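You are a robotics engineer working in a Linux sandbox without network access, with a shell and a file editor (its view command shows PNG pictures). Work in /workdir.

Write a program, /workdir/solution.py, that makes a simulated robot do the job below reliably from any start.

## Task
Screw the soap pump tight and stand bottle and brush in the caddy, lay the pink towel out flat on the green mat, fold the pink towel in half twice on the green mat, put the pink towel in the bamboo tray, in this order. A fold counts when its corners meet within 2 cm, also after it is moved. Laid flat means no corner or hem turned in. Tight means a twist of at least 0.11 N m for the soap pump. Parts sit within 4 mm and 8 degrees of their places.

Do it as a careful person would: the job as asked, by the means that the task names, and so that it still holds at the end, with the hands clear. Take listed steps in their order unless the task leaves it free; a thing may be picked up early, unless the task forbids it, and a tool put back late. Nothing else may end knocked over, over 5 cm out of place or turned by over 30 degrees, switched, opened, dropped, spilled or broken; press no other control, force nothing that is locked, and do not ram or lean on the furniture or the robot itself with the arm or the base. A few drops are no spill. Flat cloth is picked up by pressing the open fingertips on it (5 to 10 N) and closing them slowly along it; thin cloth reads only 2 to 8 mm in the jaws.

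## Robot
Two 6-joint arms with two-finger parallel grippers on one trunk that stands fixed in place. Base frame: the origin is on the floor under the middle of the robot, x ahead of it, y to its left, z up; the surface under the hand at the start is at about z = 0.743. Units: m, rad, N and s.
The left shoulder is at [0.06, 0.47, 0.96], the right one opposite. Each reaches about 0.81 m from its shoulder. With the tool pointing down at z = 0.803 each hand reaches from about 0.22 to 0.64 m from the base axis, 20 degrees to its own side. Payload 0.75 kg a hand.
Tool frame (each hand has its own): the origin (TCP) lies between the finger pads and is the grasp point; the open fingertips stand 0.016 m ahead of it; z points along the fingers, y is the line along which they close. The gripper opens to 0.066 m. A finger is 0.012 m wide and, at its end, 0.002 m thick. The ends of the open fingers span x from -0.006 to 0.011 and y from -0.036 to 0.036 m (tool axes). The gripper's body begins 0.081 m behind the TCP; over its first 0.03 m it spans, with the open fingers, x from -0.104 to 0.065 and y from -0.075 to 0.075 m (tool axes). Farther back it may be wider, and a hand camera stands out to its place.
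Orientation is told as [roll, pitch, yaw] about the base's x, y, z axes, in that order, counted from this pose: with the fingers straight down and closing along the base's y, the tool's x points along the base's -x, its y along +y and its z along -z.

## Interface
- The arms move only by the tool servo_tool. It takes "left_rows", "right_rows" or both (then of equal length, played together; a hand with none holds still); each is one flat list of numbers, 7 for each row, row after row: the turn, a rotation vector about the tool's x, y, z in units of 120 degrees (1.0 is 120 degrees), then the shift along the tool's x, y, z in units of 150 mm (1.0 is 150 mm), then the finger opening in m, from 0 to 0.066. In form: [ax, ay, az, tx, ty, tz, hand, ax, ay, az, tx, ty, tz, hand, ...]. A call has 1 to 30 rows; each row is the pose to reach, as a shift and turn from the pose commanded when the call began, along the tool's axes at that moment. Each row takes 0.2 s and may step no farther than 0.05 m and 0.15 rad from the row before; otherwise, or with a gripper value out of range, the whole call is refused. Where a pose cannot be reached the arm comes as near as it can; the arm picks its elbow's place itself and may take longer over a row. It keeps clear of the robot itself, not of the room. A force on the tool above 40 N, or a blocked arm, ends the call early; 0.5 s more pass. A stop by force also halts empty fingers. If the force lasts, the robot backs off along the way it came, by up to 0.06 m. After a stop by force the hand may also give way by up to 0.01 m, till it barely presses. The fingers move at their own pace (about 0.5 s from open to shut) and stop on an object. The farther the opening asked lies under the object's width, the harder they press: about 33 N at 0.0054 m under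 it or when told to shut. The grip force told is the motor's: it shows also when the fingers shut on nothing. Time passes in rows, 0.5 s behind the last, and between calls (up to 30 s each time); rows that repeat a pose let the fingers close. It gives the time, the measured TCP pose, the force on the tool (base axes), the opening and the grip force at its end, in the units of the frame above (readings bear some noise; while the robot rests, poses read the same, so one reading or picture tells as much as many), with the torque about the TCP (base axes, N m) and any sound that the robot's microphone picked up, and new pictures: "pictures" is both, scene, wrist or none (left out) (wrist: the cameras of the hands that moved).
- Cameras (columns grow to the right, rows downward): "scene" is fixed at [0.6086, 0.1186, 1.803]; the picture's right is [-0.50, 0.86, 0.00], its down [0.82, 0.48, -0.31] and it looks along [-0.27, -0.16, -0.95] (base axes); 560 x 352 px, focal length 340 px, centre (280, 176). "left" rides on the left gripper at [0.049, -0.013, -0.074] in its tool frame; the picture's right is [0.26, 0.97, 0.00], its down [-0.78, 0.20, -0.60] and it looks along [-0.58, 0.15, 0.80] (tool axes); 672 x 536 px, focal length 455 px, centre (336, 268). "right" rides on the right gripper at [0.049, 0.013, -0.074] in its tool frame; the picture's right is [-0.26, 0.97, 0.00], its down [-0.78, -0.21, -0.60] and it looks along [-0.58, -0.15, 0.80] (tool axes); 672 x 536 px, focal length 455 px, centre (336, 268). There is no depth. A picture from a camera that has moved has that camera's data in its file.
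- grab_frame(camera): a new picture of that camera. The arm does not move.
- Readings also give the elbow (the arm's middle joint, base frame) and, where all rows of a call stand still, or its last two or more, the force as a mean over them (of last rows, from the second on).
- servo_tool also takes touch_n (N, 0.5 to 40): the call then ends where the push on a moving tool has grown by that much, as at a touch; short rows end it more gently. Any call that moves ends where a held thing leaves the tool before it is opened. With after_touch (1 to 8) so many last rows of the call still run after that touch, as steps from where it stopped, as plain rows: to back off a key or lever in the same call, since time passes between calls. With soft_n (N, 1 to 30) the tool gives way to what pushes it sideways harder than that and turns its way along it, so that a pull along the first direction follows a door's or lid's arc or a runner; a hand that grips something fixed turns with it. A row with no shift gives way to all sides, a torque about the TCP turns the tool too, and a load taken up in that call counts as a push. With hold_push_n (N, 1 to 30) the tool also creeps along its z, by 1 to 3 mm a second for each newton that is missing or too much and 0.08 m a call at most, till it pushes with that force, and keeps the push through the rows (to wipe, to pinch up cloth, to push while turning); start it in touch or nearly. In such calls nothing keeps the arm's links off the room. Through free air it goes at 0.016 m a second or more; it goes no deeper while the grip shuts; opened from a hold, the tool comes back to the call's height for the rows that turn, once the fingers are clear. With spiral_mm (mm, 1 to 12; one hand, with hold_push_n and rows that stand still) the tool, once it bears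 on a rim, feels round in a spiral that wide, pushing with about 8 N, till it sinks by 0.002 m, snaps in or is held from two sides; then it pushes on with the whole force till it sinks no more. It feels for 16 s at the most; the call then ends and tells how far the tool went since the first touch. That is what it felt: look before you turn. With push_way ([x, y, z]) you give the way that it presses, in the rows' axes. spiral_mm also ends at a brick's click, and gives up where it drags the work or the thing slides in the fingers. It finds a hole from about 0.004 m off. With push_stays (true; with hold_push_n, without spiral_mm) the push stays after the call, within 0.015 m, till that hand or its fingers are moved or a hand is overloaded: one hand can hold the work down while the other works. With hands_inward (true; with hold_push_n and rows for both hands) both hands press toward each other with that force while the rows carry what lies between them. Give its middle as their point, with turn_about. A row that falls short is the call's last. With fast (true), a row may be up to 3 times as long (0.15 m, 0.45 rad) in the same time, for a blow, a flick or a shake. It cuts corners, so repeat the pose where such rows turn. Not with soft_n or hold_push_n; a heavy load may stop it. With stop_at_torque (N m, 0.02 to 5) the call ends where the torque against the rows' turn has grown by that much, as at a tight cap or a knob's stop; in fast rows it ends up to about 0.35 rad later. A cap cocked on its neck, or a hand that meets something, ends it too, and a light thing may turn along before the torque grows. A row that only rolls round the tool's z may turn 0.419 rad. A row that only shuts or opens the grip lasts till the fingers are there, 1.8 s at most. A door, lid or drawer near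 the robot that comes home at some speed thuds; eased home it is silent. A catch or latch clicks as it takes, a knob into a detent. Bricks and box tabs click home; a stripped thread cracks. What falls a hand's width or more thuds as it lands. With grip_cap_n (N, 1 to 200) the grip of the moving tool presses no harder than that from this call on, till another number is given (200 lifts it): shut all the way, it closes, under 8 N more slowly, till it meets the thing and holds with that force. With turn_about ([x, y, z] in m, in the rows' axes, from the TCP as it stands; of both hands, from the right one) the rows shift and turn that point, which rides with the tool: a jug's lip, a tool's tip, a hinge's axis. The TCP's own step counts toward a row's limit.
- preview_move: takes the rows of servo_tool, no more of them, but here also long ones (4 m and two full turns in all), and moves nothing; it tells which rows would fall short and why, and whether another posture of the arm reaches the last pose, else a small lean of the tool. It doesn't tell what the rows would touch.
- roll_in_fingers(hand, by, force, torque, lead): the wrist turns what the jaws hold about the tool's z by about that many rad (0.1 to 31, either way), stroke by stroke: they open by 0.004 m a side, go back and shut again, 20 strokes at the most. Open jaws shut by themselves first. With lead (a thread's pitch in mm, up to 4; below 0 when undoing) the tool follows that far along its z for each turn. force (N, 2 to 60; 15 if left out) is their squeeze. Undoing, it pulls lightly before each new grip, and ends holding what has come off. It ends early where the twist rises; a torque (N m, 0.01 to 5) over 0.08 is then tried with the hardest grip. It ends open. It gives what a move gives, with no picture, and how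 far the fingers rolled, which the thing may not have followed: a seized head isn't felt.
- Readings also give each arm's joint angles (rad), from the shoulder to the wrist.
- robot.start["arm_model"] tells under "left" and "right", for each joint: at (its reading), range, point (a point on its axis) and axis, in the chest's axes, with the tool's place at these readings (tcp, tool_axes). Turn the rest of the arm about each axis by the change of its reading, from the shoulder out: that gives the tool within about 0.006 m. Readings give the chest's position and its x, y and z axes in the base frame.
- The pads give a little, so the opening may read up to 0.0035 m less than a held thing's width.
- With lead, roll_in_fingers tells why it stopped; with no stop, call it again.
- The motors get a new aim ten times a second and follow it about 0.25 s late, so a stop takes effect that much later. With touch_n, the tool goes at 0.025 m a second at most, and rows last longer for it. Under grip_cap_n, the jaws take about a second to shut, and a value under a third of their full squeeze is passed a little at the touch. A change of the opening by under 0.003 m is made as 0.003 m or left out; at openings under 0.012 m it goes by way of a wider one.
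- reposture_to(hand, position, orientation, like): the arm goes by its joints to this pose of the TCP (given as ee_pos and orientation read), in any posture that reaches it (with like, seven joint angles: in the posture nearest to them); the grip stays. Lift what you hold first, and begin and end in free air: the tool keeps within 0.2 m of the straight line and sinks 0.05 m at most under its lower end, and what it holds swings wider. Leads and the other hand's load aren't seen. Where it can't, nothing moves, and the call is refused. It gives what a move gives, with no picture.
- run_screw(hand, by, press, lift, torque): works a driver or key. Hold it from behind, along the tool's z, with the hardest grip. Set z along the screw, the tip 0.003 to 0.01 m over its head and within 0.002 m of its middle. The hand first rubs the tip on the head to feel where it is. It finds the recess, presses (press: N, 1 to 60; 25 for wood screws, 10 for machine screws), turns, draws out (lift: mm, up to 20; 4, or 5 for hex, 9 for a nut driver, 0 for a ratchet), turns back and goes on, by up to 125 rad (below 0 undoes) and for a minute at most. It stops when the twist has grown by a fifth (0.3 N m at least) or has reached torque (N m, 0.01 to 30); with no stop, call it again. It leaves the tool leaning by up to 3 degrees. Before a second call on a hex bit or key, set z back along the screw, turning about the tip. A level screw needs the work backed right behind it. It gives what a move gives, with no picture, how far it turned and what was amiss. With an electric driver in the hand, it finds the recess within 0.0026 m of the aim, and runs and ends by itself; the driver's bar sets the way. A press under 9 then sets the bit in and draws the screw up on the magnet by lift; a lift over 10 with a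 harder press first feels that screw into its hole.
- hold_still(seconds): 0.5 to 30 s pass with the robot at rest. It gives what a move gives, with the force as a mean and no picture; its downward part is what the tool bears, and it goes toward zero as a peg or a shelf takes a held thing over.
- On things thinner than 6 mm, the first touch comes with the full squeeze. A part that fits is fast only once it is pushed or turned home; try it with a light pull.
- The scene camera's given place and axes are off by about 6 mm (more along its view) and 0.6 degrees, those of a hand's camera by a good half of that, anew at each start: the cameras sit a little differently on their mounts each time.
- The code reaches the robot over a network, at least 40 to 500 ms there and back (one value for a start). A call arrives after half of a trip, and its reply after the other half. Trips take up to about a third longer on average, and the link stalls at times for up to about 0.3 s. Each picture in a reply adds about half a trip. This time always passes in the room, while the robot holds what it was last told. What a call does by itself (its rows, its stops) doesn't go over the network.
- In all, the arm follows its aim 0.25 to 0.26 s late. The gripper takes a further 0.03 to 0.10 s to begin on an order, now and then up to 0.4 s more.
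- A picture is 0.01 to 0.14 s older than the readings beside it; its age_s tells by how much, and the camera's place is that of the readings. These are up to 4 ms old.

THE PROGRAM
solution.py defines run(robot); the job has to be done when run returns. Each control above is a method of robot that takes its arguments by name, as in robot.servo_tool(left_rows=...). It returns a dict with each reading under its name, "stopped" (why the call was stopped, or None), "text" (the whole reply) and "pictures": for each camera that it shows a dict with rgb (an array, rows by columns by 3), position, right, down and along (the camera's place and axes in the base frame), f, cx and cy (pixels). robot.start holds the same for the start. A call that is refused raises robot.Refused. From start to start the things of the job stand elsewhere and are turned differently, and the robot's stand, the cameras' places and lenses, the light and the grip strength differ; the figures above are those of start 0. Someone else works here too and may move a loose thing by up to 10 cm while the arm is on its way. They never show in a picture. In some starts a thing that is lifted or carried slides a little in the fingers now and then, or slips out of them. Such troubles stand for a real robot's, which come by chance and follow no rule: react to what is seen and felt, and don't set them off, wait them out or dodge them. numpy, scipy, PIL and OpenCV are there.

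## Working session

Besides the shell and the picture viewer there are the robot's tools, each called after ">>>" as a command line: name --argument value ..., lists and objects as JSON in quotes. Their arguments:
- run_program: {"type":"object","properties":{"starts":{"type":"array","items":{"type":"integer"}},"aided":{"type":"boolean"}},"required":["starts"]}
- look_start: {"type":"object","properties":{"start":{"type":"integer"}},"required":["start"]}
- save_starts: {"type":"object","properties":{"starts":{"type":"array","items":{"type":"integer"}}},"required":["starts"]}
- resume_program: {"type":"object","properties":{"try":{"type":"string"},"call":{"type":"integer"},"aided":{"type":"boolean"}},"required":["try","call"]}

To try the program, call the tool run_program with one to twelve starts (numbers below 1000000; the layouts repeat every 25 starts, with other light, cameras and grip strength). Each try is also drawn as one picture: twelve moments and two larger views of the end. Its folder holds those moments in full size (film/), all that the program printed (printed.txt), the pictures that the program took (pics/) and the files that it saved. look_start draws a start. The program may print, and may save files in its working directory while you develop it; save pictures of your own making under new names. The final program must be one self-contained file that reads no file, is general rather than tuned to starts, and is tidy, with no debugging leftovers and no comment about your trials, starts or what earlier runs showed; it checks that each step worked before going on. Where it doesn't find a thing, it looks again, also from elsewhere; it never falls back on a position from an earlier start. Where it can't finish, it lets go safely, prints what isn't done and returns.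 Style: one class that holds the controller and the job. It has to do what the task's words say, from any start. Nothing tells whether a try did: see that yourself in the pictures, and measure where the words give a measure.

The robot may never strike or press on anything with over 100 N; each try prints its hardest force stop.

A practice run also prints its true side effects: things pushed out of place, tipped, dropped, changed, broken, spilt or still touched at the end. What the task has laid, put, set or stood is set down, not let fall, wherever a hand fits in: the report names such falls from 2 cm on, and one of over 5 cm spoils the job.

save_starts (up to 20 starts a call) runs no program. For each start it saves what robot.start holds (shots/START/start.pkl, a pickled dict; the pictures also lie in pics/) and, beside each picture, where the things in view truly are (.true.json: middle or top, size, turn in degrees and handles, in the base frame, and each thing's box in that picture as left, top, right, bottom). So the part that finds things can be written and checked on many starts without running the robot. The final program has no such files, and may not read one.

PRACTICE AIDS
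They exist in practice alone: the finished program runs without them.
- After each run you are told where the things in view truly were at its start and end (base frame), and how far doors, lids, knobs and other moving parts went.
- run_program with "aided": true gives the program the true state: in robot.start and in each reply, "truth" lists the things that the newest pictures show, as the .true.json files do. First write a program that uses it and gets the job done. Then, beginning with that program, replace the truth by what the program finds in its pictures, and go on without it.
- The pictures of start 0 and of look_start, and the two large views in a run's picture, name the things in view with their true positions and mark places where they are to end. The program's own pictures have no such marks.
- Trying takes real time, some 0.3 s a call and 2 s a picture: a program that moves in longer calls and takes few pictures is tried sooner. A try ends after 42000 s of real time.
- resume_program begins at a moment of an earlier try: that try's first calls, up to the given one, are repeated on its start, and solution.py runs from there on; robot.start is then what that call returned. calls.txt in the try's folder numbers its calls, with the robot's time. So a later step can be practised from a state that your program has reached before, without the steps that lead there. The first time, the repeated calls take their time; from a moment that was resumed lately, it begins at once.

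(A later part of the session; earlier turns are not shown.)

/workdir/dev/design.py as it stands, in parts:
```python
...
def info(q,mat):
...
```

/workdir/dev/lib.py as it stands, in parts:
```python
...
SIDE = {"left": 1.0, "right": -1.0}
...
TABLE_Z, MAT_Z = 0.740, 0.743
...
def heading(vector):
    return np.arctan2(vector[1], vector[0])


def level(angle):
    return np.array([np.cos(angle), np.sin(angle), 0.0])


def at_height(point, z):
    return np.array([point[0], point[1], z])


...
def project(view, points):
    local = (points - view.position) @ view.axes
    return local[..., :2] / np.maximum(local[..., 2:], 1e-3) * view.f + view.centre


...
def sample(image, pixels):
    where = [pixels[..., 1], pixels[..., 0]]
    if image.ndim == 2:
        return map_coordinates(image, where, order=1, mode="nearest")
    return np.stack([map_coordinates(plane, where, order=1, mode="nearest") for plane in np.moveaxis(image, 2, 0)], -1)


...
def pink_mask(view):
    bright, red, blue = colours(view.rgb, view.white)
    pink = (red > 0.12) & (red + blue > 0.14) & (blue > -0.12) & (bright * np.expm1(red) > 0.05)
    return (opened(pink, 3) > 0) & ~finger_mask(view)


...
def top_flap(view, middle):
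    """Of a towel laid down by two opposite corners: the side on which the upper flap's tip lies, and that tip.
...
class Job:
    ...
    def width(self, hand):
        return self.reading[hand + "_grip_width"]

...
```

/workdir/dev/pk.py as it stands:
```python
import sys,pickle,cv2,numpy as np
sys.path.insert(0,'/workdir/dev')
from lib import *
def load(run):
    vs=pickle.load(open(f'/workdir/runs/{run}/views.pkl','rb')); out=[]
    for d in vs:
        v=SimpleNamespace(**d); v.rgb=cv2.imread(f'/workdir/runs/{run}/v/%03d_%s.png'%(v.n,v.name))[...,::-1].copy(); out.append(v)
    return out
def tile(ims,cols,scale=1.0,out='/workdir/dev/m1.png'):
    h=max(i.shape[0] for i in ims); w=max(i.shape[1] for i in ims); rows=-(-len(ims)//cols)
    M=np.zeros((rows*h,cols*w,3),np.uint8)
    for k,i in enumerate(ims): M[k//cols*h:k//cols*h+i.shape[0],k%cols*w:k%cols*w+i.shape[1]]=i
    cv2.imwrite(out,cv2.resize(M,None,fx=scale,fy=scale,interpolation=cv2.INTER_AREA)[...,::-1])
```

```bash
cd /workdir/dev; cat src/a_head.py; cat devbase.py exp/tw7.py
```

```text
"""Screws the pump on the soap bottle, fills the caddy, then spreads, folds and stows the towel."""
from types import SimpleNamespace

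import cv2
import numpy as np
from scipy.ndimage import binary_fill_holes, gaussian_filter1d, map_coordinates
from scipy.optimize import least_squares
from scipy.spatial.transform import Rotation

HANDS = ("left", "right")
SIDE = {"left": 1.0, "right": -1.0}
UP = np.array([0.0, 0.0, 1.0])
DOWNWARD = np.diag([-1.0, 1.0, -1.0])
OPEN = 0.066
TIP = 0.0165                # fingertips ahead of the TCP
PAD_X = 0.0025              # middle of the pads along the tool's x
TABLE_Z, MAT_Z = 0.740, 0.743
MAT_HALF = np.array([0.185, 0.26])
TOWEL = np.array([0.297, 0.435])
LAYER = 0.006               # thickness of the towel
INSET = 0.018               # of a grip from the corner of the towel
FINGERTIP = np.array([0.0035, 0.0, TIP])
PRESS = 0.005               # aiming this far under a surface presses it with about 7 N
SAFE_Z = 0.94               # above everything on the table
PLATFORM_X, PLATFORM_Z = 0.175, 0.84
BASE_RADIUS = 0.1           # kept free round each shoulder
CELL = 0.002                # of the map of the table
GRID = np.stack(np.meshgrid(np.arange(0.17, 0.87, CELL), np.arange(-0.64, 0.46, CELL), 0.0, indexing="ij"), -1)[:, :, 0]

# Straight edges of a finger as the hand's camera sees them (tool axes, y counted from the pad).
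FINGER_EDGES = np.array([[[-1.25, 0.0, 16.5], [-21.7, 5.67, -40.0]],
                         [[-1.25, 0.0, 16.5], [2.8, 0.0, 16.7]],
                         [[8.42, 2.24, 16.9], [16.0, 17.8, -20.0]]]) / 1000
# Joint angles from which a hand's camera sees several edges of the mat.
SURVEY_POSTURES = np.array([[1.0, -0.3, 2.3, 0.0, 0.5, 2.0], [0.3, 0.6, 0.8, 0.9, 1.6, 1.5],
                            [1.1, -0.3, 2.3, -0.8, 1.0, 0.0], [0.0, 0.5, 1.4, 0.6, 1.9, -1.1],
                            [0.1, -0.7, 2.5, 0.5, 0.7, -2.6]])
PARK_POSTURE = np.array([-0.5, -0.45, 1.95, 0.0, 1.55, 0.0])
# Spots on the mat that suit the arms' reach: for the bottle, and for the pump lying and standing.
BOTTLE_SPOT, LYING_SPOT, STANDING_SPOT = np.array([[0.31, 0.03, MAT_Z], [0.33, 0.195, MAT_Z], [0.45, 0.11, MAT_Z]])


class Failure(Exception):
    """A step of the job could not be done."""


# ---------------------------------------------------------------- geometry

def turn(vector):
    return cv2.Rodrigues(np.asarray(vector, float))[0]


def turn_of(matrix):
    return Rotation.from_matrix(matrix).as_rotvec()


def turn_between(first, second):
    axis = np.cross(first, second)
    return unit(axis) * np.arctan2(norm(axis), first @ second)


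def resampled(rows, count):
    """So many rows in even steps along these, without the first."""
    times = np.linspace(0, len(rows) - 1, count + 1)[1:]
    return np.array([np.interp(times, np.arange(len(rows)), column) for column in rows.T]).T


def about_z(angle):
    c, s = np.cos(angle), np.sin(angle)
    return np.array([[c, -s, 0], [s, c, 0], [0, 0, 1]])


def about_y(angle):
    c, s = np.cos(angle), np.sin(angle)
    return np.array([[c, 0, s], [0, 1, 0], [-s, 0, c]])


def norm(vector):
    return np.linalg.norm(vector, axis=-1)


def unit(vector):
    return vector / (norm(vector)[..., None] + 1e-12)


def wrap(angle, period=2 * np.pi):
    return (angle + period / 2) % period - period / 2


def heading(vector):
    return np.arctan2(vector[1], vector[0])


def level(angle):
    return np.array([np.cos(angle), np.sin(angle), 0.0])


def at_height(point, z):
    return np.array([point[0], point[1], z])


def tool_axes(yaw, lean=0.0, toward=None):
    """Fingers down and turned by yaw, then swung by lean toward a heading (default: the yaw)."""
    toward = yaw if toward is None else toward
    return turn(lean * level(toward - np.pi / 2)) @ about_z(yaw) @ DOWNWARD


def arm_links(model, chest):
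    """Link lengths and joint senses of an arm, from the robot's own description."""
    points, axes, angles = np.array(model["point"]), np.array(model["axis"]), np.array(model["at"])
    upper, fore, hand = points[3] - points[1], points[5] - points[3], model["tcp"] - points[5]
    sense = np.sign([axes[0, 2], 1, 1, axes[4] @ fore, 1, axes[6] @ hand])
    bend = np.arctan2(upper @ level(angles[0] * sense[0]), upper[2]) - angles[1]
    return SimpleNamespace(shoulder=points[1] + chest, upper=norm(upper), bend=bend, fore=norm(fore),
                           hand=norm(hand), sense=sense, limits=np.delete(model["range"], 2, 0))


def arm_points(links, joints):
    """Elbow, wrist, TCP and tool axes at these joint angles."""
    a = joints * links.sense
    waist = about_z(a[0])
    elbow = links.shoulder + links.upper * (waist @ about_y(a[1] + links.bend))[:, 2]
    forearm = waist @ about_y(a[1] + a[2])
    wrist = elbow + links.fore * forearm[:, 2]
    axes = forearm @ about_z(a[3]) @ about_y(a[4]) @ about_z(a[5])
    return elbow, wrist, wrist + links.hand * axes[:, 2], axes


def forward(links, joints):
    return arm_points(links, joints)[2:]


def inverse(links, position, axes, near, margin=0.0):
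    """The joint angles nearest to `near` that give this pose; None where there are none."""
    reach = position - links.hand * axes[:, 2] - links.shoulder
    radius, span = np.hypot(reach[0], reach[1]), norm(reach)
    cosine = (links.upper ** 2 + span ** 2 - links.fore ** 2) / (2 * links.upper * span)
    if abs(cosine) > 1:
        return None
    upper = np.arctan2(radius, reach[2]) - np.arccos(cosine)
    fore = np.arctan2(radius - links.upper * np.sin(upper), reach[2] - links.upper * np.cos(upper))
    rest = (about_z(heading(reach)) @ about_y(fore)).T @ axes
    options = []
    for flip in (1, -1):
        roll = np.arctan2(flip * rest[1, 2], flip * rest[0, 2])
        pitch = flip * np.arccos(np.clip(rest[2, 2], -1, 1))
        spin = heading(((about_z(roll) @ about_y(pitch)).T @ rest)[:, 0])
        joints = links.sense * [heading(reach), upper - links.bend, fore - upper + links.bend, roll, pitch, spin]
        if np.all(joints > links.limits[:, 0] + margin) and np.all(joints < links.limits[:, 1] - margin):
            options.append(joints)
    return min(options, key=lambda joints: norm(joints - near), default=None)


def sag_and_friction(links, joints):
    """How far each soft joint hangs from its command, and half the width of its friction band."""
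    elbow, wrist, tcp, _ = arm_points(links, joints)
    out = level(joints[0] * links.sense[0])
    r_elbow, r_wrist, r_tcp = ((point - links.shoulder) @ out for point in (elbow, wrist, tcp))
    on_shoulder = 7.6 * r_elbow + 7.6 * r_wrist + 3.9 * r_tcp
    on_elbow = 7.6 * (r_wrist - r_elbow) + 3.9 * (r_tcp - r_elbow)
    sag = np.array([0, 3.4 * on_shoulder, 1.5 * on_elbow, 0, 0, 0])
    band = np.array([3, 3 + 2.2 * abs(on_shoulder), 5 + 2 * abs(on_elbow), 4, 6, 4])
    return sag / 1000, band / 1000


# ---------------------------------------------------------------- pictures

def project(view, points):
    local = (points - view.position) @ view.axes
    return local[..., :2] / np.maximum(local[..., 2:], 1e-3) * view.f + view.centre


def rays(view, pixels):
    flat = (np.asarray(pixels, float) - view.centre) / view.f
    return np.concatenate([flat, np.ones(flat.shape[:-1] + (1,))], -1) @ view.axes.T


def on_plane(view, pixels, z):
    ray = rays(view, pixels)
    return view.position + ray * ((z - view.position[2]) / np.minimum(ray[..., 2:], -1e-3))


def shifted(view, change):
    """The view with its camera moved and turned by a small change (base axes)."""
    return SimpleNamespace(**{**vars(view), "position": view.position + change[:3],
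                              "axes": turn(change[3:6]) @ view.axes})


def sample(image, pixels):
    where = [pixels[..., 1], pixels[..., 0]]
    if image.ndim == 2:
        return map_coordinates(image, where, order=1, mode="nearest")
    return np.stack([map_coordinates(plane, where, order=1, mode="nearest") for plane in np.moveaxis(image, 2, 0)], -1)


def within(image, pixels, border=2):
    return np.all((pixels >= border) & (pixels <= np.array(image.shape[1::-1]) - 1 - border), axis=-1)


def colours(rgb, white=1.0, blur=0.8):
    """Brightness, redness and blueness (both as logarithms against green) of a picture."""
    image = (cv2.GaussianBlur(rgb.astype(np.float32), (0, 0), blur) + 2) / np.float32(white)
    return image[..., 1], np.log(image[..., 0] / image[..., 1]), np.log(image[..., 2] / image[..., 1])


def opened(mask, size):
    return cv2.morphologyEx(mask.astype(np.uint8), cv2.MORPH_OPEN, np.ones((size, size), np.uint8))


def blobs(mask, least):
    """The connected parts of a mask with at least so many pixels, the largest first."""
    count, labels, stats, _ = cv2.connectedComponentsWithStats(mask.astype(np.uint8))
    order = sorted(range(1, count), key=lambda k: -stats[k, cv2.CC_STAT_AREA])
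    return [labels == k for k in order if stats[k, cv2.CC_STAT_AREA] >= least]


def outline(mask):
    contours = cv2.findContours(mask.astype(np.uint8), cv2.RETR_EXTERNAL, cv2.CHAIN_APPROX_NONE)[0]
    return max(contours, key=len)[:, 0].astype(float)


def peak_places(profiles):
    """For each row, where its highest value lies, to a fraction of a sample."""
    best = np.clip(np.argmax(profiles, 1), 1, profiles.shape[1] - 2)
    before, top, after = (profiles[np.arange(len(best)), best + k] for k in (-1, 0, 1))
    return best + np.clip(0.5 * (before - after) / np.minimum(before - 2 * top + after, -1e-9), -1, 1)


def green_mask(rgb):
    bright, red, blue = colours(rgb, blur=1.0)
    return opened((red + blue < -0.28) & (red < -0.08) & (red > -0.55) & (blue < -0.04) & (bright > 28), 5)


def mat_border(rgb, reach):
    """Pixels on the border between the green mat and the table, and the table's colour there."""
    image = cv2.GaussianBlur(rgb.astype(np.float32), (0, 0), 1.0) + 2
    steps = np.linspace(-reach, reach, 21)
    pixels, table = [np.zeros((0, 2))], [np.zeros((0, 3))]
    for part in blobs(green_mask(rgb), 1500):
        border = gaussian_filter1d(outline(part), 3, axis=0, mode="wrap")
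        normal = unit(np.roll(border, -3, 0) - np.roll(border, 3, 0))[::5, ::-1] * [-1, 1]
        lines = border[::5, None] + normal[:, None] * steps[:, None]
        seen = sample(image, lines)
        inner, outer = seen[:, :3, 0].mean(1), seen[:, -4:].mean(1)
        good = within(rgb, lines).all(1) & (outer[:, 0] > 1.6 * inner) & (outer.max(1) < 1.3 * outer.min(1))
        place = (peak_places(np.gradient(seen[..., 0], axis=1)) - 10) * reach / 10
        pixels.append((border[::5] + normal * place[:, None])[good])
        table.append(outer[good])
    return np.vstack(pixels), np.vstack(table)


def mat_corners(mat):
    flat = np.array([[-1, -1], [1, -1], [1, 1], [-1, 1]]) * MAT_HALF @ about_z(mat[2])[:2, :2].T + mat[:2]
    return np.c_[flat, np.full(4, MAT_Z)]


def border_misfit(view, pixels, mat):
    """Distance in pixels from each border pixel to the nearest edge of the mat."""
    corners = mat_corners(mat) - view.position
    planes = np.cross(corners, np.roll(corners, -1, 0))
    misfit = rays(view, pixels) @ (planes / norm((planes @ view.axes)[:, :2])[:, None]).T * view.f
    return misfit[np.arange(len(misfit)), np.argmin(np.abs(misfit), 1)]


def finger_edges(opening):
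    edges = FINGER_EDGES + [0, opening / 2, 0]
    return np.vstack([edges, edges * [1, -1, 1]])


def fit_mount(camera, image):
    """Corrects a hand camera's place in the tool frame from the open fingers' outline in a picture."""
    edges, change = finger_edges(OPEN), np.zeros(6)
    which = np.repeat(np.arange(6), [40, 8, 40] * 2)
    along = np.concatenate([np.linspace(0.1, 1, 40), np.linspace(0.3, 1.6, 8), np.linspace(0.1, 1, 40)] * 2)
    points = edges[which, 0] + (edges[which, 1] - edges[which, 0]) * along[:, None]
    inside = np.array([[0.004, sign * (OPEN / 2 + 0.003), -0.005] for sign in np.repeat([1, -1], 3)])

    def lines(view):
        ends = project(view, edges)
        normal = unit(ends[:, 1] - ends[:, 0])[:, ::-1] * [-1, 1]
        return ends[:, 0], normal * np.sign(np.sum((ends[:, 0] - project(view, inside)) * normal, 1))[:, None]

    for reach in (50, 20, 6, 3):
        view = shifted(camera, change)
        steps = np.arange(-reach, reach + 0.1, 0.5)
        start, normal = project(view, points), lines(view)[1][which]
        across = start[:, None] + normal[:, None] * steps[:, None]
        seen = sample(image, across)
        rise = np.gradient(np.log(seen + 10) if reach > 6 else seen, axis=1)
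        good = within(image, start, 8) & (seen[:, -1] > 1.3 * seen.min(1))
        found = start + normal * (peak_places(rise) * 0.5 - reach)[:, None]

        def misfit(x):
            origin, outward = lines(shifted(camera, x))
            distance = np.sum((found - origin[which]) * outward[which], 1)
            return np.r_[distance[good], x / ([0.006] * 3 + [0.008] * 3)]

        change = least_squares(misfit, change, loss="soft_l1" if reach > 6 else "cauchy",
                               f_scale=max(reach / 20, 0.5), x_scale=0.002).x
    return shifted(camera, change)


# ======================= development only =======================
import pickle, time, os, sys
np.set_printoptions(precision=4,suppress=True,linewidth=170)
def mm(v): return np.round(np.asarray(v)*1000,1)
OPTIONS={}
class TimeUp(BaseException): pass
class Dev(Job):
    cap=4500; cycle=0
    def __init__(self,robot):
        self.resumed=robot.start['time_s']>0.5
        self.t0=time.time(); self.lags=[]; self.views=[]; self.verbose=False
        if self.resumed:
            s0=pickle.load(open('/workdir/shots/0/start.pkl','rb')); real=robot.start
            robot.start={**s0,**real,'pictures':s0['pictures'],'arm_model':s0['arm_model']}
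        super().__init__(robot)
        try: self.variant=int(os.getcwd().split('start')[-1])
        except Exception: self.variant=0
        self.key='%.4f_%.4f_%.1f'%(robot.start['left_ee_pos'][0],robot.start['right_ee_pos'][1],robot.start['pictures'].get('scene',{}).get('f',0))
        self.truths={t['name']:t for t in robot.start.get('truth',[])}
    def say(self,*a):
        with open('log.txt','a') as f: print('[%5.1f]'%self.reading['time_s'],*a,file=f)
        if a and str(a[0]).isupper() and a[0]!='TOWEL': print('[%5.1f r%4.0f]'%(self.reading['time_s'],time.time()-self.t0),*a,flush=True)
    def truth(self,name,cam='scene'):
        if cam: self.look(cam)
        return self.truths.get(name)
    def look(self,name):
        v=super().look(name)
        for t in self.reading.get('truth',[]): self.truths[t['name']]=t
        d={k:w for k,w in vars(v).items() if k!='rgb'}; d['t']=self.reading['time_s']; d['truth']=self.reading.get('truth'); d['n']=len(self.views)
        d['pose']={h:self.pose(h) for h in HANDS}; d['white']=self.white.get(name); d['mat']=self.mat; d['width']={h:self.width(h) for h in HANDS}
        os.makedirs('v',exist_ok=True); cv2.imwrite('v/%03d_%s.png'%(d['n'],name),v.rgb[...,::-1]); self.views.append(d); v.n=d['n']
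        pickle.dump(self.views,open('views.pkl','wb')); return v
    def follow(self,paths,openings=None,free=True,**o):
        if time.time()-self.t0>self.cap: raise TimeUp()
        before={h:self.read_joints(h) for h in paths}
        s=super().follow(paths,openings,free,**o)
        for h in paths:
            a=self.arm[h]
            if not s and not o and free: self.lags.append((h,before[h],self.read_joints(h),a.command.copy(),a.way.copy(),np.array(paths[h][-2] if len(paths[h])>1 else before[h])-paths[h][-1]))
            if self.verbose or s: self.say(h,len(paths[h]),'at',mm(self.pose(h)[0]),'err',mm(self.pose(h)[0]-forward(a.links,paths[h][-1])[0]),'F',self.reading[h+'_contact_force'],'w',mm(self.width(h)),(s or '')[:200])
        return s
    def state(self,name):
        pickle.dump({k:v for k,v in vars(self).items() if k not in('variant','robot','reading','t0','views','lags','resumed')},open(name+'.pkl','wb')); self.say('state',name,'time',self.reading['time_s'])
    def restore(self,path): vars(self).update(pickle.load(open('/workdir/runs/'+path+'.pkl','rb')))
    def adopt(self,path,sync=HANDS):
        self.restore(path)
        for h in HANDS:
            a=self.arm[h]; q=self.read_joints(h); a.goal=self.joints(h); a.command=q-sag_and_friction(a.links,q)[0]; a.way=np.zeros(6); a.bias*=0
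            a.opening=self.width(h) if self.width(h)>.02 else 0.
            if h in sync: self.resync(h)
    def quick(self):
        f='/workdir/dev/cal/'+self.key+'.pkl'
        if os.path.exists(f):
            c=pickle.load(open(f,'rb')); self.mat,self.scene_error,self.white=c[:3]
            for h in HANDS:
                self.resync(h); self.arm[h].offset,self.arm[h].camera=c[3][h]; self.arm[h].goal=self.arm[h].goal+self.arm[h].offset
            self.follow({h:self.line(h,at_height(self.goal(h)[0],1.05)) for h in HANDS}); self.park(*HANDS)
        else:
            self.calibrate()
            pickle.dump((self.mat,self.scene_error,self.white,{h:(self.arm[h].offset,self.arm[h].camera) for h in HANDS}),open('cal_'+self.key+'.pkl','wb'))
        self.say('mat',self.mat)
    def tw(self):
        t=self.truth('pink towel')
        if t: self.say('TOWEL',np.int32(mm(t['own_corners'])).tolist(),t['lies_open'],t['top_z'],'tips',[np.int32(mm(self.pose(h)[0]+self.pose(h)[1]@FINGERTIP)).tolist() for h in HANDS],[float(mm(self.width(h))) for h in HANDS])
        return t
    def true_pose(self,shape):
        t=self.truths.get({'brush':'nail brush','caddy':'stone caddy',FILLED.name:'stone caddy','tray':'bamboo tray',DISPENSER.name:'soap bottle'}.get(shape.name,shape.name))
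        return t
    def seen(self,shape,pose,quality=None,before=None):
        t=self.true_pose(shape)
        if pose is None: self.say('  see',shape.name,'NONE'); return
        c=placed(pose,np.array({'soap pump':[.0055,0,.0215],'caddy':[0,0,.017],FILLED.name:[0,0,.017],'brush':[0,0,.033],'tray':[0,0,.011]}.get(shape.name,[0,0,.054])))
        self.say('  see',shape.name,mm(pose[0]).tolist(),'tilt %.0f'%np.degrees(np.arccos(np.clip(pose[1][2,2],-1,1))),'err',t and mm(c-t['centre']).tolist(),'' if quality is None else 'q %.2f'%quality,'' if before is None else 'moved %s'%mm(pose[0]-before[0]).tolist())
    def truth_line(self,*shapes):
        if not self.truths: return
        self.look('left'); self.say('  true',*[(s.name[-5:],np.int32(mm(t['centre'])).tolist(),t['yaw'],t['tilt']) for s in shapes for t in [self.true_pose(s)] if t],'F',self.reading['left_contact_force'],'T',self.reading['left_ft_torque'])
    def option(self,name,*values):
        v=values[OPTIONS.get(name,lambda n,c:0)(self.variant,self.cycle)%len(values)]; self.say('option',name,v); return v
    def pushing(self): return self.variant%3!=2
    def tail(self):
        return ' | '.join(l for l in self.reading['text'].split('\n') if not l.startswith(('left_','right_','chest','time_s','truth')))[:500]
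    def done(self): pickle.dump(self.lags,open('lags.pkl','wb'))
OPTIONS.update(across=lambda v,c:v//3+c,stack=lambda v,c:v//3+c)
def report(j,name):
    C=np.array(j.truths['pink towel']['own_corners']); D=norm(C[:,None,:2]-C[:,:2])
    if name=='FOLD1':
        C=C[np.argsort(C[:,1])]; j.say(name,[np.int32(mm(np.diff(P[np.argsort(P[:,2])],axis=0)[0])).tolist() for P in (C[:2],C[2:])])
        return max(norm((C[0]-C[1])[:2]),norm((C[2]-C[3])[:2]))
    j.say(name,mm(D.max()),np.int32(mm(C[np.argsort(C[:,2])]-C[np.argmin(C[:,2])])).tolist()); return D.max()
def towel(j):
    global lies_flat
    real=lies_flat; t=[0]
    lies_flat=lambda s: real(s) or (j.reading['time_s']>t[0]+200 and s.area>.94*TOWEL.prod())
    for attempt in range(9):
        try:
            t[0]=j.reading['time_s']
            sheet=j.spread_towel(); j.state('flat%d'%j.cycle); j.say('FLAT',j.truths['pink towel']['lies_open'])
            j.fold_long(sheet); sheet=j.survey(2); e=report(j,'FOLD1'); j.state('fold1_%d'%j.cycle)
            if e<.06:
                j.fold_across(sheet); sheet=j.survey(4); e=report(j,'FOLD2'); j.state('fold2_%d'%j.cycle)
                for k in range(2):
                    if e>.07: break
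                    j.watch('right',sheet.corners[-1,-1],.2,.9,1.2)
                    j.move_stack(sheet,np.array([.35,.04,MAT_Z]),level(-np.pi/2)); sheet=j.survey(4); e=report(j,'MOVED'); j.cycle+=1
                else:
                    j.stow(sheet); j.survey(4); report(j,'TRAY')
                    j.watch('right',j.things['tray'][0],.3,.2,0.)
            j.cycle+=1
        except Failure as e:
            j.say('RETRY',e); j.tw()
            j.drop_towel()
def run(robot):
    j=Dev(robot); j.quick()
    try:
        if j.variant>=100:
            scene=j.look('scene')
            for s in (BOTTLE,BRUSH,CADDY): j.notice(scene,s)
        else:
            j.fill_caddy(); j.truth_line(BOTTLE,BRUSH,CADDY); j.say('FILLED')
        towel(j)
    except Failure as e: j.say('FAIL',e)
    except TimeUp: j.say('TIMEUP')
    j.done()
```

```bash
cd /workdir/dev; cat /tmp/v.py; cat /tmp/f1.py; python3 /tmp/f1.py 022 | head -60; cat /tmp/t.py
```

```text
import sys,re,glob; sys.path.insert(0,"/workdir/dev")
from pk import *
# v.py RUN pattern offset camera(hand|scene) cols scale crop  : first picture after each log line that matches
pat,off,cam,cols,sc=sys.argv[2],int(sys.argv[3]),sys.argv[4],int(sys.argv[5]),float(sys.argv[6]); crop=int(sys.argv[7]) if len(sys.argv)>7 else 0; k0=int(sys.argv[8]) if len(sys.argv)>8 else 0; ims=[]
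for r in sorted(glob.glob('/workdir/runs/%s_*'%sys.argv[1])):
    run=r.split('/')[-1]; ts=[float(m[1]) for m in re.finditer(r'\[ *([\d.]+)\] '+pat,open(r+'/log.txt').read())]
    if not ts: continue
    vs=[SimpleNamespace(**d) for d in pickle.load(open(r+'/views.pkl','rb')) if (d['name']=='scene')==(cam=='scene')]
    for t in ts:
        i=[i for i,v in enumerate(vs) if v.t>t+.06]
        if not i or i[0]+off>=len(vs): continue
        v=vs[i[0]+off]; im=cv2.imread(r+'/v/%03d_%s.png'%(v.n,v.name))[...,::-1].copy(); im=np.clip(im*(200/v.white),0,255).astype(np.uint8)
        T=[x for x in (v.truth or []) if x['name']=='pink towel']; P=np.array([[336,268]])
        if T:
            C=np.array(T[0]['own_corners']); P=project(v,C[np.argsort(C[:,2])])
            for p,c in zip(P,[(0,0,255),(0,200,200),(255,255,0),(255,255,255)]): cv2.circle(im,tuple(np.int32(p)),2,c,-1)
        if crop:
            c=P[np.argsort(norm(P-[336,268]))[:2]].mean(0); im=cv2.getRectSubPix(im,(crop,crop),tuple(map(float,c)))
        cv2.putText(im,f'{run[9:]} t{v.t:.0f} n{v.n}',(5,20),0,.6,(255,255,0),2); ims.append(im)
print(len(ims)); tile(ims[k0:k0+20],cols,sc)
import re,glob,sys,numpy as np,ast
for r in sorted(glob.glob('/workdir/runs/%s_*'%sys.argv[1])):
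    L=open(r+'/log.txt').read().split('\n')
    for i,l in enumerate(L):
        if '] corners ' in l:
            seen=np.array(ast.literal_eval(l.split('corners ')[1])); T=[]; W=[]
            for m in L[i:]:
                if 'TOWEL' in m: T.append((np.array(ast.literal_eval(m[m.index('[['):m.index(']]')+2])),np.array(ast.literal_eval(m[m.index('tips ')+5:m.rindex(']]')+2]))))
                if '] width' in m: W=m.split('width ')[1].split(']')[0]
                if 'FOLD1' in m or 'RETRY' in m: break
            if len(T)<4: continue
            order=[np.argmin(np.linalg.norm(T[0][0][:,:2]-s,axis=1)) for s in seen]  # nearL nearR farL farR
            C=[t[0][order] for t in T]
            f=lambda a:str(np.int32(np.round(a)).tolist()).replace(' ','')
            print(r.split('start')[1],W,'see',f(seen-C[0][:,:2]),'size',f(C[0][2:,0]-C[0][:2,0]),f(C[0][::2,1]-C[0][1::2,1]))
            print('    base lift',f(C[1][:2,:2]-C[0][:2,:2]),'placed',f(C[2][:2,:2]-C[0][:2,:2]),'end',f(C[3][:2,:2]-C[0][:2,:2]))
            print('    top-tip lift',f(C[1][2:]-T[1][1]),'placed',f(C[2][2:]-T[2][1]),'end',f(C[3][2:]-T[2][1]),' top-base',f(C[3][2:]-C[3][:2]))
109 [4.2, 4.2 see [[-9,-1],[-2,-1],[-2,6],[1,0]] size [290,295] [435,427]
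    base lift [[5,0],[4,0]] placed [[5,0],[3,0]] end [[5,0],[3,1]]
    top-tip lift [[5,10,1],[2,-10,14]] placed [[5,11,2],[0,-9,15]] end [[-37,15,2],[-43,-5,-7]]  top-base [[-5,-10,14],[-2,8,6]]
110 [5.4, 4.7 see [[-3,8],[-6,2],[1,2],[1,2]] size [294,292] [429,437]
    base lift [[3,2],[8,-4]] placed [[3,2],[7,-4]] end [[5,3],[7,-4]]
    top-tip lift [[8,12,7],[7,-13,10]] placed [[8,11,8],[7,-14,11]] end [[-27,11,-1],[-41,-11,-11]]  top-base [[10,-6,3],[-7,8,4]]
110 [4.0, 8.6 see [[-8,4],[-9,4],[-4,4],[-2,1]] size [287,290] [436,429]
    base lift [[1,0],[7,1]] placed [[1,0],[7,1]] end [[1,0],[6,1]]
    top-tip lift [[8,14,4],[8,-19,1]] placed [[8,14,4],[9,-19,2]] end [[-35,15,3],[-35,-15,4]]  top-base [[0,-7,15],[-4,3,18]]
111 [3.8, 4.7 see [[-4,7],[-1,-6],[4,-1],[7,-1]] size [291,289] [411,434]
    base lift [[6,6],[6,-7]] placed [[6,5],[6,-7]] end [[6,5],[6,-7]]
    top-tip lift [[4,15,3],[4,-4,17]] placed [[4,15,3],[4,-4,19]] end [[-30,13,6],[-38,-6,-7]]  top-base [[5,-2,19],[-2,2,5]]
114 [6.4, 4.5 see [[-1,7],[0,-3],[4,2],[8,0]] size [296,291] [425,437]
    base lift [[9,5],[6,-3]] placed [[9,5],[2,-3]] end [[9,5],[1,-2]]
    top-tip lift [[3,10,1],[1,-18,5]] placed [[4,11,1],[1,-17,6]] end [[-43,9,-1],[-42,-17,-11]]  top-base [[-9,-10,12],[5,-4,7]]
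115 [7.0, 3.8 see [[-3,7],[-4,1],[8,3],[6,2]] size [279,273] [413,436]
    base lift [[3,1],[0,-3]] placed [[3,1],[-6,-5]] end [[3,2],[-7,-5]]
    top-tip lift [[5,14,0],[3,-15,4]] placed [[6,14,0],[3,-14,4]] end [[-40,12,2],[-38,-16,3]]  top-base [[-1,5,16],[7,-4,14]]
116 [5.3, 5.7 see [[1,7],[5,-1],[6,7],[13,3]] size [296,293] [428,437]
    base lift [[4,4],[4,-3]] placed [[4,4],[4,-3]] end [[4,4],[3,-3]]
    top-tip lift [[1,8,4],[-3,-17,2]] placed [[2,9,4],[-4,-15,2]] end [[-30,9,-1],[-37,-13,2]]  top-base [[12,-9,13],[11,1,15]]
117 [5.1, 4.0 see [[8,2],[3,-7],[12,0],[9,-3]] size [294,292] [422,435]
    base lift [[10,6],[7,-5]] placed [[9,7],[6,-6]] end [[9,7],[6,-6]]
    top-tip lift [[-4,13,14],[-2,-12,3]] placed [[-5,11,13],[-2,-13,4]] end [[-54,10,-12],[-39,-12,-1]]  top-base [[-10,-15,2],[5,-3,14]]
118 [5.4, 4.8 see [[-4,0],[-1,-3],[0,2],[4,3]] size [292,295] [430,438]
    base lift [[3,1],[9,-4]] placed [[3,1],[9,-4]] end [[3,1],[9,-4]]
    top-tip lift [[6,16,3],[6,-12,14]] placed [[6,15,4],[5,-12,15]] end [[-29,15,1],[-41,-11,-8]]  top-base [[9,-6,7],[-5,3,5]]
3 [5.6, 7.5 see [[1,7],[-1,0],[3,2],[4,3]] size [296,289] [423,437]
    base lift [[8,7],[3,-3]] placed [[8,7],[3,-3]] end [[8,7],[3,-3]]
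    top-tip lift [[5,11,5],[4,-12,10]] placed [[5,11,6],[4,-11,10]] end [[-31,10,3],[-39,-11,-5]]  top-base [[8,-8,15],[4,3,9]]
import sys; sys.path.insert(0,'/workdir/dev')
from mock import *
OPTIONS={}
Mock.option=lambda s,n,*v:v[OPTIONS.get(n,lambda k,c:0)(s.variant,0)%len(v)]
Mock.resync=lambda s,h:None; Mock.pushing=lambda s:s.variant%3!=2; Mock.tail=lambda s:''
exec(open('/workdir/dev/exp/tw7.py').read())
def mask(x,y,sx,sy,yaw=0):
    L=(GRID-[x,y,0])@about_z(yaw); return (abs(L[...,0])<sx/2)&(abs(L[...,1])<sy/2)
def sheet(j,*a): return sheet_of(mask(*a))
tip0=lib.cloth_tip; rng=np.random.default_rng(0)
for k,mat in enumerate([(.38,-.005,0),(.43,.045,0),(.43,-.005,0),(.38,.045,0)]*4):
    j=Mock(mat); j.loud=k==int(sys.argv[1]); j.variant=100+k; j.reading={h+'_contact_force':[0,0,0] for h in HANDS}; j.scene=None
    j.things={FILLED.name:(j.on_mat(-.08,.315,0.0),about_z(k))}
    hy=[-.23,.15][k//8]; heap=(norm(GRID[...,:2]-[.66,hy])<.08)|mask(.64,hy+.07,.08,.08,.8)
    lib.cloth_map=lambda v,z:(heap,~heap)
    off=[np.r_[rng.uniform(-.08,.08,2),-rng.uniform(.33,.44)]]
    def ray(v):
        hold=max(HANDS,key=lambda h:j.fingertip(h)[2]); t=j.fingertip(hold)+off[0]; p=project(v,t)
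        if not(5<p[0]<667 and 5<p[1]<531): print(k,'tip out of view',p)
        return v.position,unit(t-v.position)
    lib.lowest_ray=ray; lib.hanging_middle=lambda v,t,w,h:t
    sbs=j.side_by_side
    def side(h):
        n={x:len(j.trail[x]) for x in HANDS}; d0=norm(j.fingertip('left')-j.fingertip('right')); sbs(h)
        m=min(len(j.trail[x])-n[x] for x in HANDS); P=[[ (lambda p,R:p+R@FINGERTIP)(*forward(j.arm[x].links,q)) for q in j.trail[x][-m:]] for x in HANDS]
        j.say('dist',mm(d0),mm(norm(np.subtract(*P))),'minz',np.array(P)[...,2].min()); off[0]=np.r_[rng.uniform(-.08,.08,2),-.49]
    j.side_by_side=side
    lib.cloth_tip=lambda c,d,n=None:tip0(c,d,n) if n is not None and n[0]>.5 else (n,-d)
    h=HANDS[k//4%2]; lib.top_flap=lambda v,m:(h,np.array([.29,m+.1*SIDE[h],0]))
    j.notice=lambda *a:True; j.things['tray']=(j.on_mat(-.01,-.39),np.eye(3))
    xc=mat[0]+np.clip(.4-mat[0],-.022,.022); yc=mat[1]-.015
    try:
        j.shake_out(sheet_of(heap)); j.park(*HANDS); j.say('--- again'); lib.cloth_tip=tip0
        j.lay_again(sheet(j,xc,yc,.297,.435,.1),1); j.park(*HANDS); j.say('--- again')
        j.lay_again(sheet(j,xc,yc,.297,.435,-.1),-1); j.park(*HANDS); j.say('--- fold')
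        heap=mask(xc,yc,.297,.435,.03)
        j.fold_long(sheet_of(heap)); j.park(*HANDS); j.say('--- fold2')
        x=xc-.075; s=sheet(j,x,yc,.15,.435)
        heap=mask(x,yc,.15,.435); l0=j.look
        def look(n):
            global heap
            if n=='scene': heap=mask(x,.04,.15,.22)
            return l0(n)
        j.look=look
        j.fold_across(s); j.park(*HANDS); j.say('--- stow')
        s=sheet_of(heap); j.watch('right',s.corners[-1,-1],.2,.9,1.2)
        j.move_stack(s,np.array([.35,.04,MAT_Z]),level(-np.pi/2)); j.park(*HANDS)
        j.stow(s); j.park(*HANDS); j.watch('right',j.things['tray'][0],.3,.2,0.); j.drop_towel()
        print(k,round(j.t),'maxstep',[round(np.abs(np.diff(j.trail[h],axis=0)).max(),2) for h in HANDS])
    except Failure as e:
        import traceback; print(k,e,[f.name for f in traceback.extract_tb(e.__traceback__)])
```

```bash
cd /workdir/dev; python3 /tmp/v.py 022 "option across" 1 hand 4 0.6 2>&1 | tail -30
```

```text
10
```

```bash
cd /workdir/dev; python3 /tmp/v.py 022 "option across" 0 hand 4 1.4 280 2>&1 | tail -30
```

```text
10
```

View /workdir/dev/m1.png

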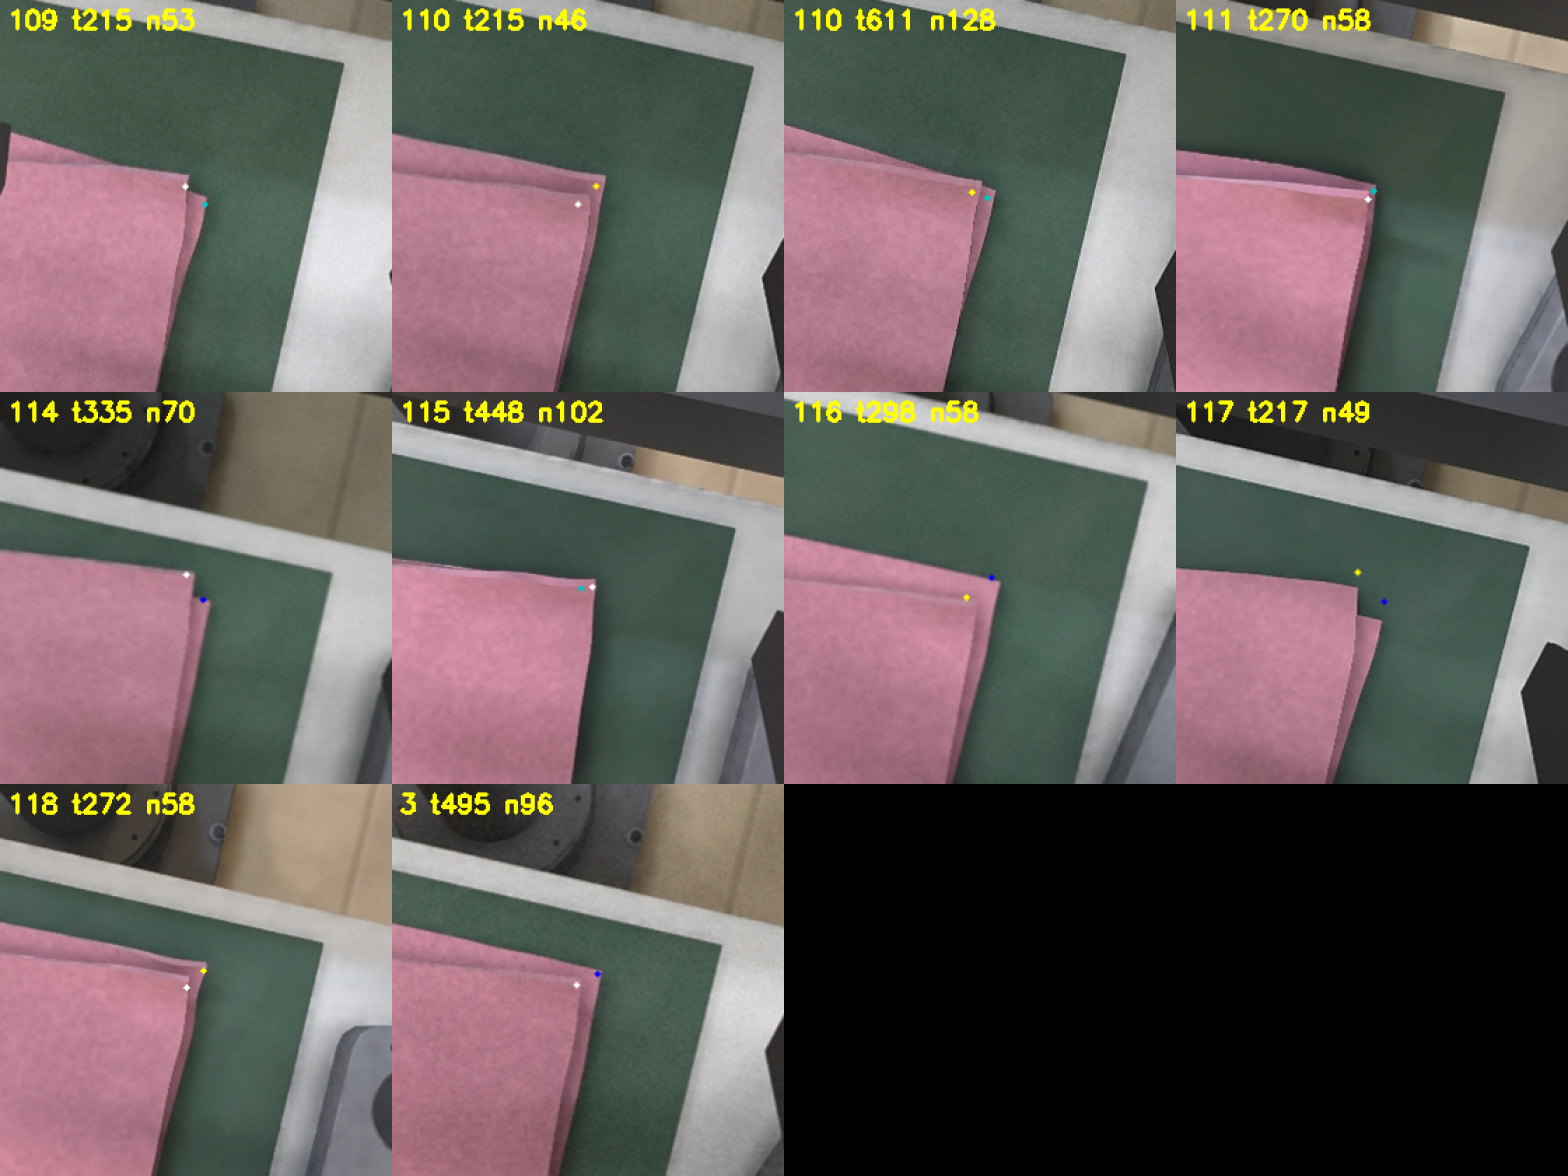

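```bash
cd /workdir/dev; cat pk.py; cat > /tmp/fl.py <<'E'
import sys,re,glob; sys.path.insert(0,"/workdir/dev")
from pk import *
import lib
cases=[]
for r in sorted(sum([glob.glob('/workdir/runs/%s_*'%k) for k in sys.argv[1].split(',')],[])):
    L=open(r+'/log.txt').read().split('\n'); vs=[SimpleNamespace(**d) for d in pickle.load(open(r+'/views.pkl','rb'))]
    last=-99
    for i,l in enumerate(L):
        m=re.match(r'\[ *([\d.]+)\] flap (\w+)',l)
        if not m: continue
        t=float(m[1])
        if t<last+40: continue
        last=t
        c=[v for v in vs if v.name=='scene' and v.t<t and max(v.width.values())<.03]
        v=c[-1]; v.rgb=cv2.imread(r+'/v/%03d_scene.png'%v.n)[...,::-1].copy()
        out=None
        for k in L[i:]:
            if 'RETRY' in k: break
            if '] sheet' in k: out=float(k.split('area ')[1][:5]); break
        cases.append((r[14:],v,m[2],out))
def strength(view,start,direction,z,lo,hi,w,rng):
    image = np.log(cv2.GaussianBlur(view.rgb.sum(2, dtype=np.float32), (0, 0), 0.6) + 10)
    inside = cv2.erode(pink_mask(view).astype(np.uint8), np.ones((5, 5), np.uint8)).astype(np.float32)
    best = 0.0
    for angle in heading(direction) + np.radians(np.arange(-rng, rng+1, 2)):
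        pixels = project(view, at_height(start, z) + np.arange(lo, hi, 0.002)[:, None, None] * level(angle)
                         + np.arange(-w, w+.0001, 0.002)[:, None] * level(angle + np.pi / 2))
        weight = sample(inside, pixels).min(1)
        best = max(best, np.ptp(np.diff(sample(image, pixels), axis=1).T @ weight / (weight.sum() + 3)))
    return best
ims=[]
for r,v,h,out in cases:
    row=[]
    for P in [(.015,.1,.016,14),(.015,.06,.006,14),(.015,.08,.008,14),(.01,.05,.008,14)]:
        s=[]; info=[]
        lib.edge_strength=lambda a,b,c,d:(s.append(strength(a,b,c,d,*P)),info.append(b),s[-1])[2]
        g,tip=lib.top_flap(v,v.mat[1]-.03); row.append('%+.2f'%(np.log(s[0]/s[1])*SIDE[h]))
    print(r,v.n,h,out,row)
    p=project(v,at_height(info[0],MAT_Z)); im=cv2.resize(cv2.getRectSubPix(np.clip(v.rgb*(220/v.white),0,255).astype(np.uint8),(110,110),tuple(map(float,p))),None,fx=2.4,fy=2.4,interpolation=cv2.INTER_CUBIC)
    cv2.putText(im,f'{r[2:3]}/{r[9:]} {h[0]} {out}',(5,20),0,.6,(255,255,0),2); ims.append(im)
tile(ims[:36],6,1)
E
python3 /tmp/fl.py 021,022
```

```text
import sys,pickle,cv2,numpy as np
sys.path.insert(0,'/workdir/dev')
from lib import *
def load(run):
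    vs=pickle.load(open(f'/workdir/runs/{run}/views.pkl','rb')); out=[]
    for d in vs:
        v=SimpleNamespace(**d); v.rgb=cv2.imread(f'/workdir/runs/{run}/v/%03d_%s.png'%(v.n,v.name))[...,::-1].copy(); out.append(v)
    return out
def tile(ims,cols,scale=1.0,out='/workdir/dev/m1.png'):
    h=max(i.shape[0] for i in ims); w=max(i.shape[1] for i in ims); rows=-(-len(ims)//cols)
    M=np.zeros((rows*h,cols*w,3),np.uint8)
    for k,i in enumerate(ims): M[k//cols*h:k//cols*h+i.shape[0],k%cols*w:k%cols*w+i.shape[1]]=i
    cv2.imwrite(out,cv2.resize(M,None,fx=scale,fy=scale,interpolation=cv2.INTER_AREA)[...,::-1])
021_start100 39 right 1.021 ['+0.61', '+2.20', '+1.21', '+2.38']
021_start101 17 left 0.966 ['+1.99', '+2.20', '+2.26', '+2.15']
021_start102 17 left 0.448 ['+0.64', '-0.40', '+0.28', '-0.55']
021_start102 53 right 1.01 ['+0.24', '+1.74', '+1.19', '+1.30']
021_start103 28 right 0.856 ['+0.07', '-0.68', '-0.19', '-0.65']
021_start104 28 left 0.48 ['+0.67', '-0.72', '+0.17', '-0.66']
021_start105 28 left 0.852 ['+0.48', '+0.80', '+0.59', '+0.62']
021_start106 28 left 0.594 ['+0.88', '-0.82', '+0.21', '-0.86']
021_start106 70 left 0.517 ['+0.06', '-0.19', '-0.32', '-0.40']
021_start107 28 left 0.54 ['+0.90', '-0.19', '+0.07', '-0.04']
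021_start107 59 left 0.927 ['+0.34', '+0.41', '+0.11', '+0.41']
021_start108 17 right 0.838 ['+0.73', '+1.47', '+1.11', '+1.50']
021_start6 96 right 0.912 ['+1.14', '+1.50', '+1.43', '+1.40']
022_start109 35 right 0.935 ['+0.17', '+0.71', '+0.59', '+0.86']
022_start110 23 right 0.983 ['+0.38', '+0.69', '+1.11', '+0.62']
022_start110 110 right 0.978 ['+1.30', '+1.28', '+1.35', '+1.14']
022_start111 45 left 0.985 ['+1.27', '+1.17', '+1.11', '+1.27']
022_start111 118 right 0.999 ['+1.23', '+1.79', '+1.35', '+1.43']
022_start112 117 left None ['+1.83', '+1.80', '+1.88', '+1.61']
022_start113 65 right 0.916 ['+1.09', '+1.12', '+1.34', '+1.06']
022_start114 47 right 0.949 ['+1.40', '+1.11', '+1.18', '+0.90']
022_start115 41 right 0.928 ['+0.62', '+1.24', '+0.93', '+0.74']
022_start115 89 left 0.952 ['+1.35', '+1.56', '+1.55', '+0.98']
022_start116 35 right 0.98 ['+0.79', '+1.76', '+1.47', '+1.50']
022_start117 36 right 1.02 ['+1.46', '+1.67', '+1.74', '+1.46']
022_start117 118 left 0.52 ['+0.91', '-0.10', '+0.37', '-0.16']
022_start118 35 right 0.997 ['+0.97', '+0.81', '+0.96', '+0.80']
022_start118 116 right 1.013 ['+1.31', '+1.29', '+1.45', '+1.07']
022_start12 94 right 0.595 ['+0.22', '-0.11', '-0.60', '+0.02']
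022_start12 121 right 0.532 ['+0.73', '+1.00', '+0.77', '+0.96']
022_start12 136 left None ['+1.40', '+1.43', '+1.16', '+1.25']
022_start3 73 right 0.901 ['+0.76', '+1.38', '+1.35', '+1.33']
```

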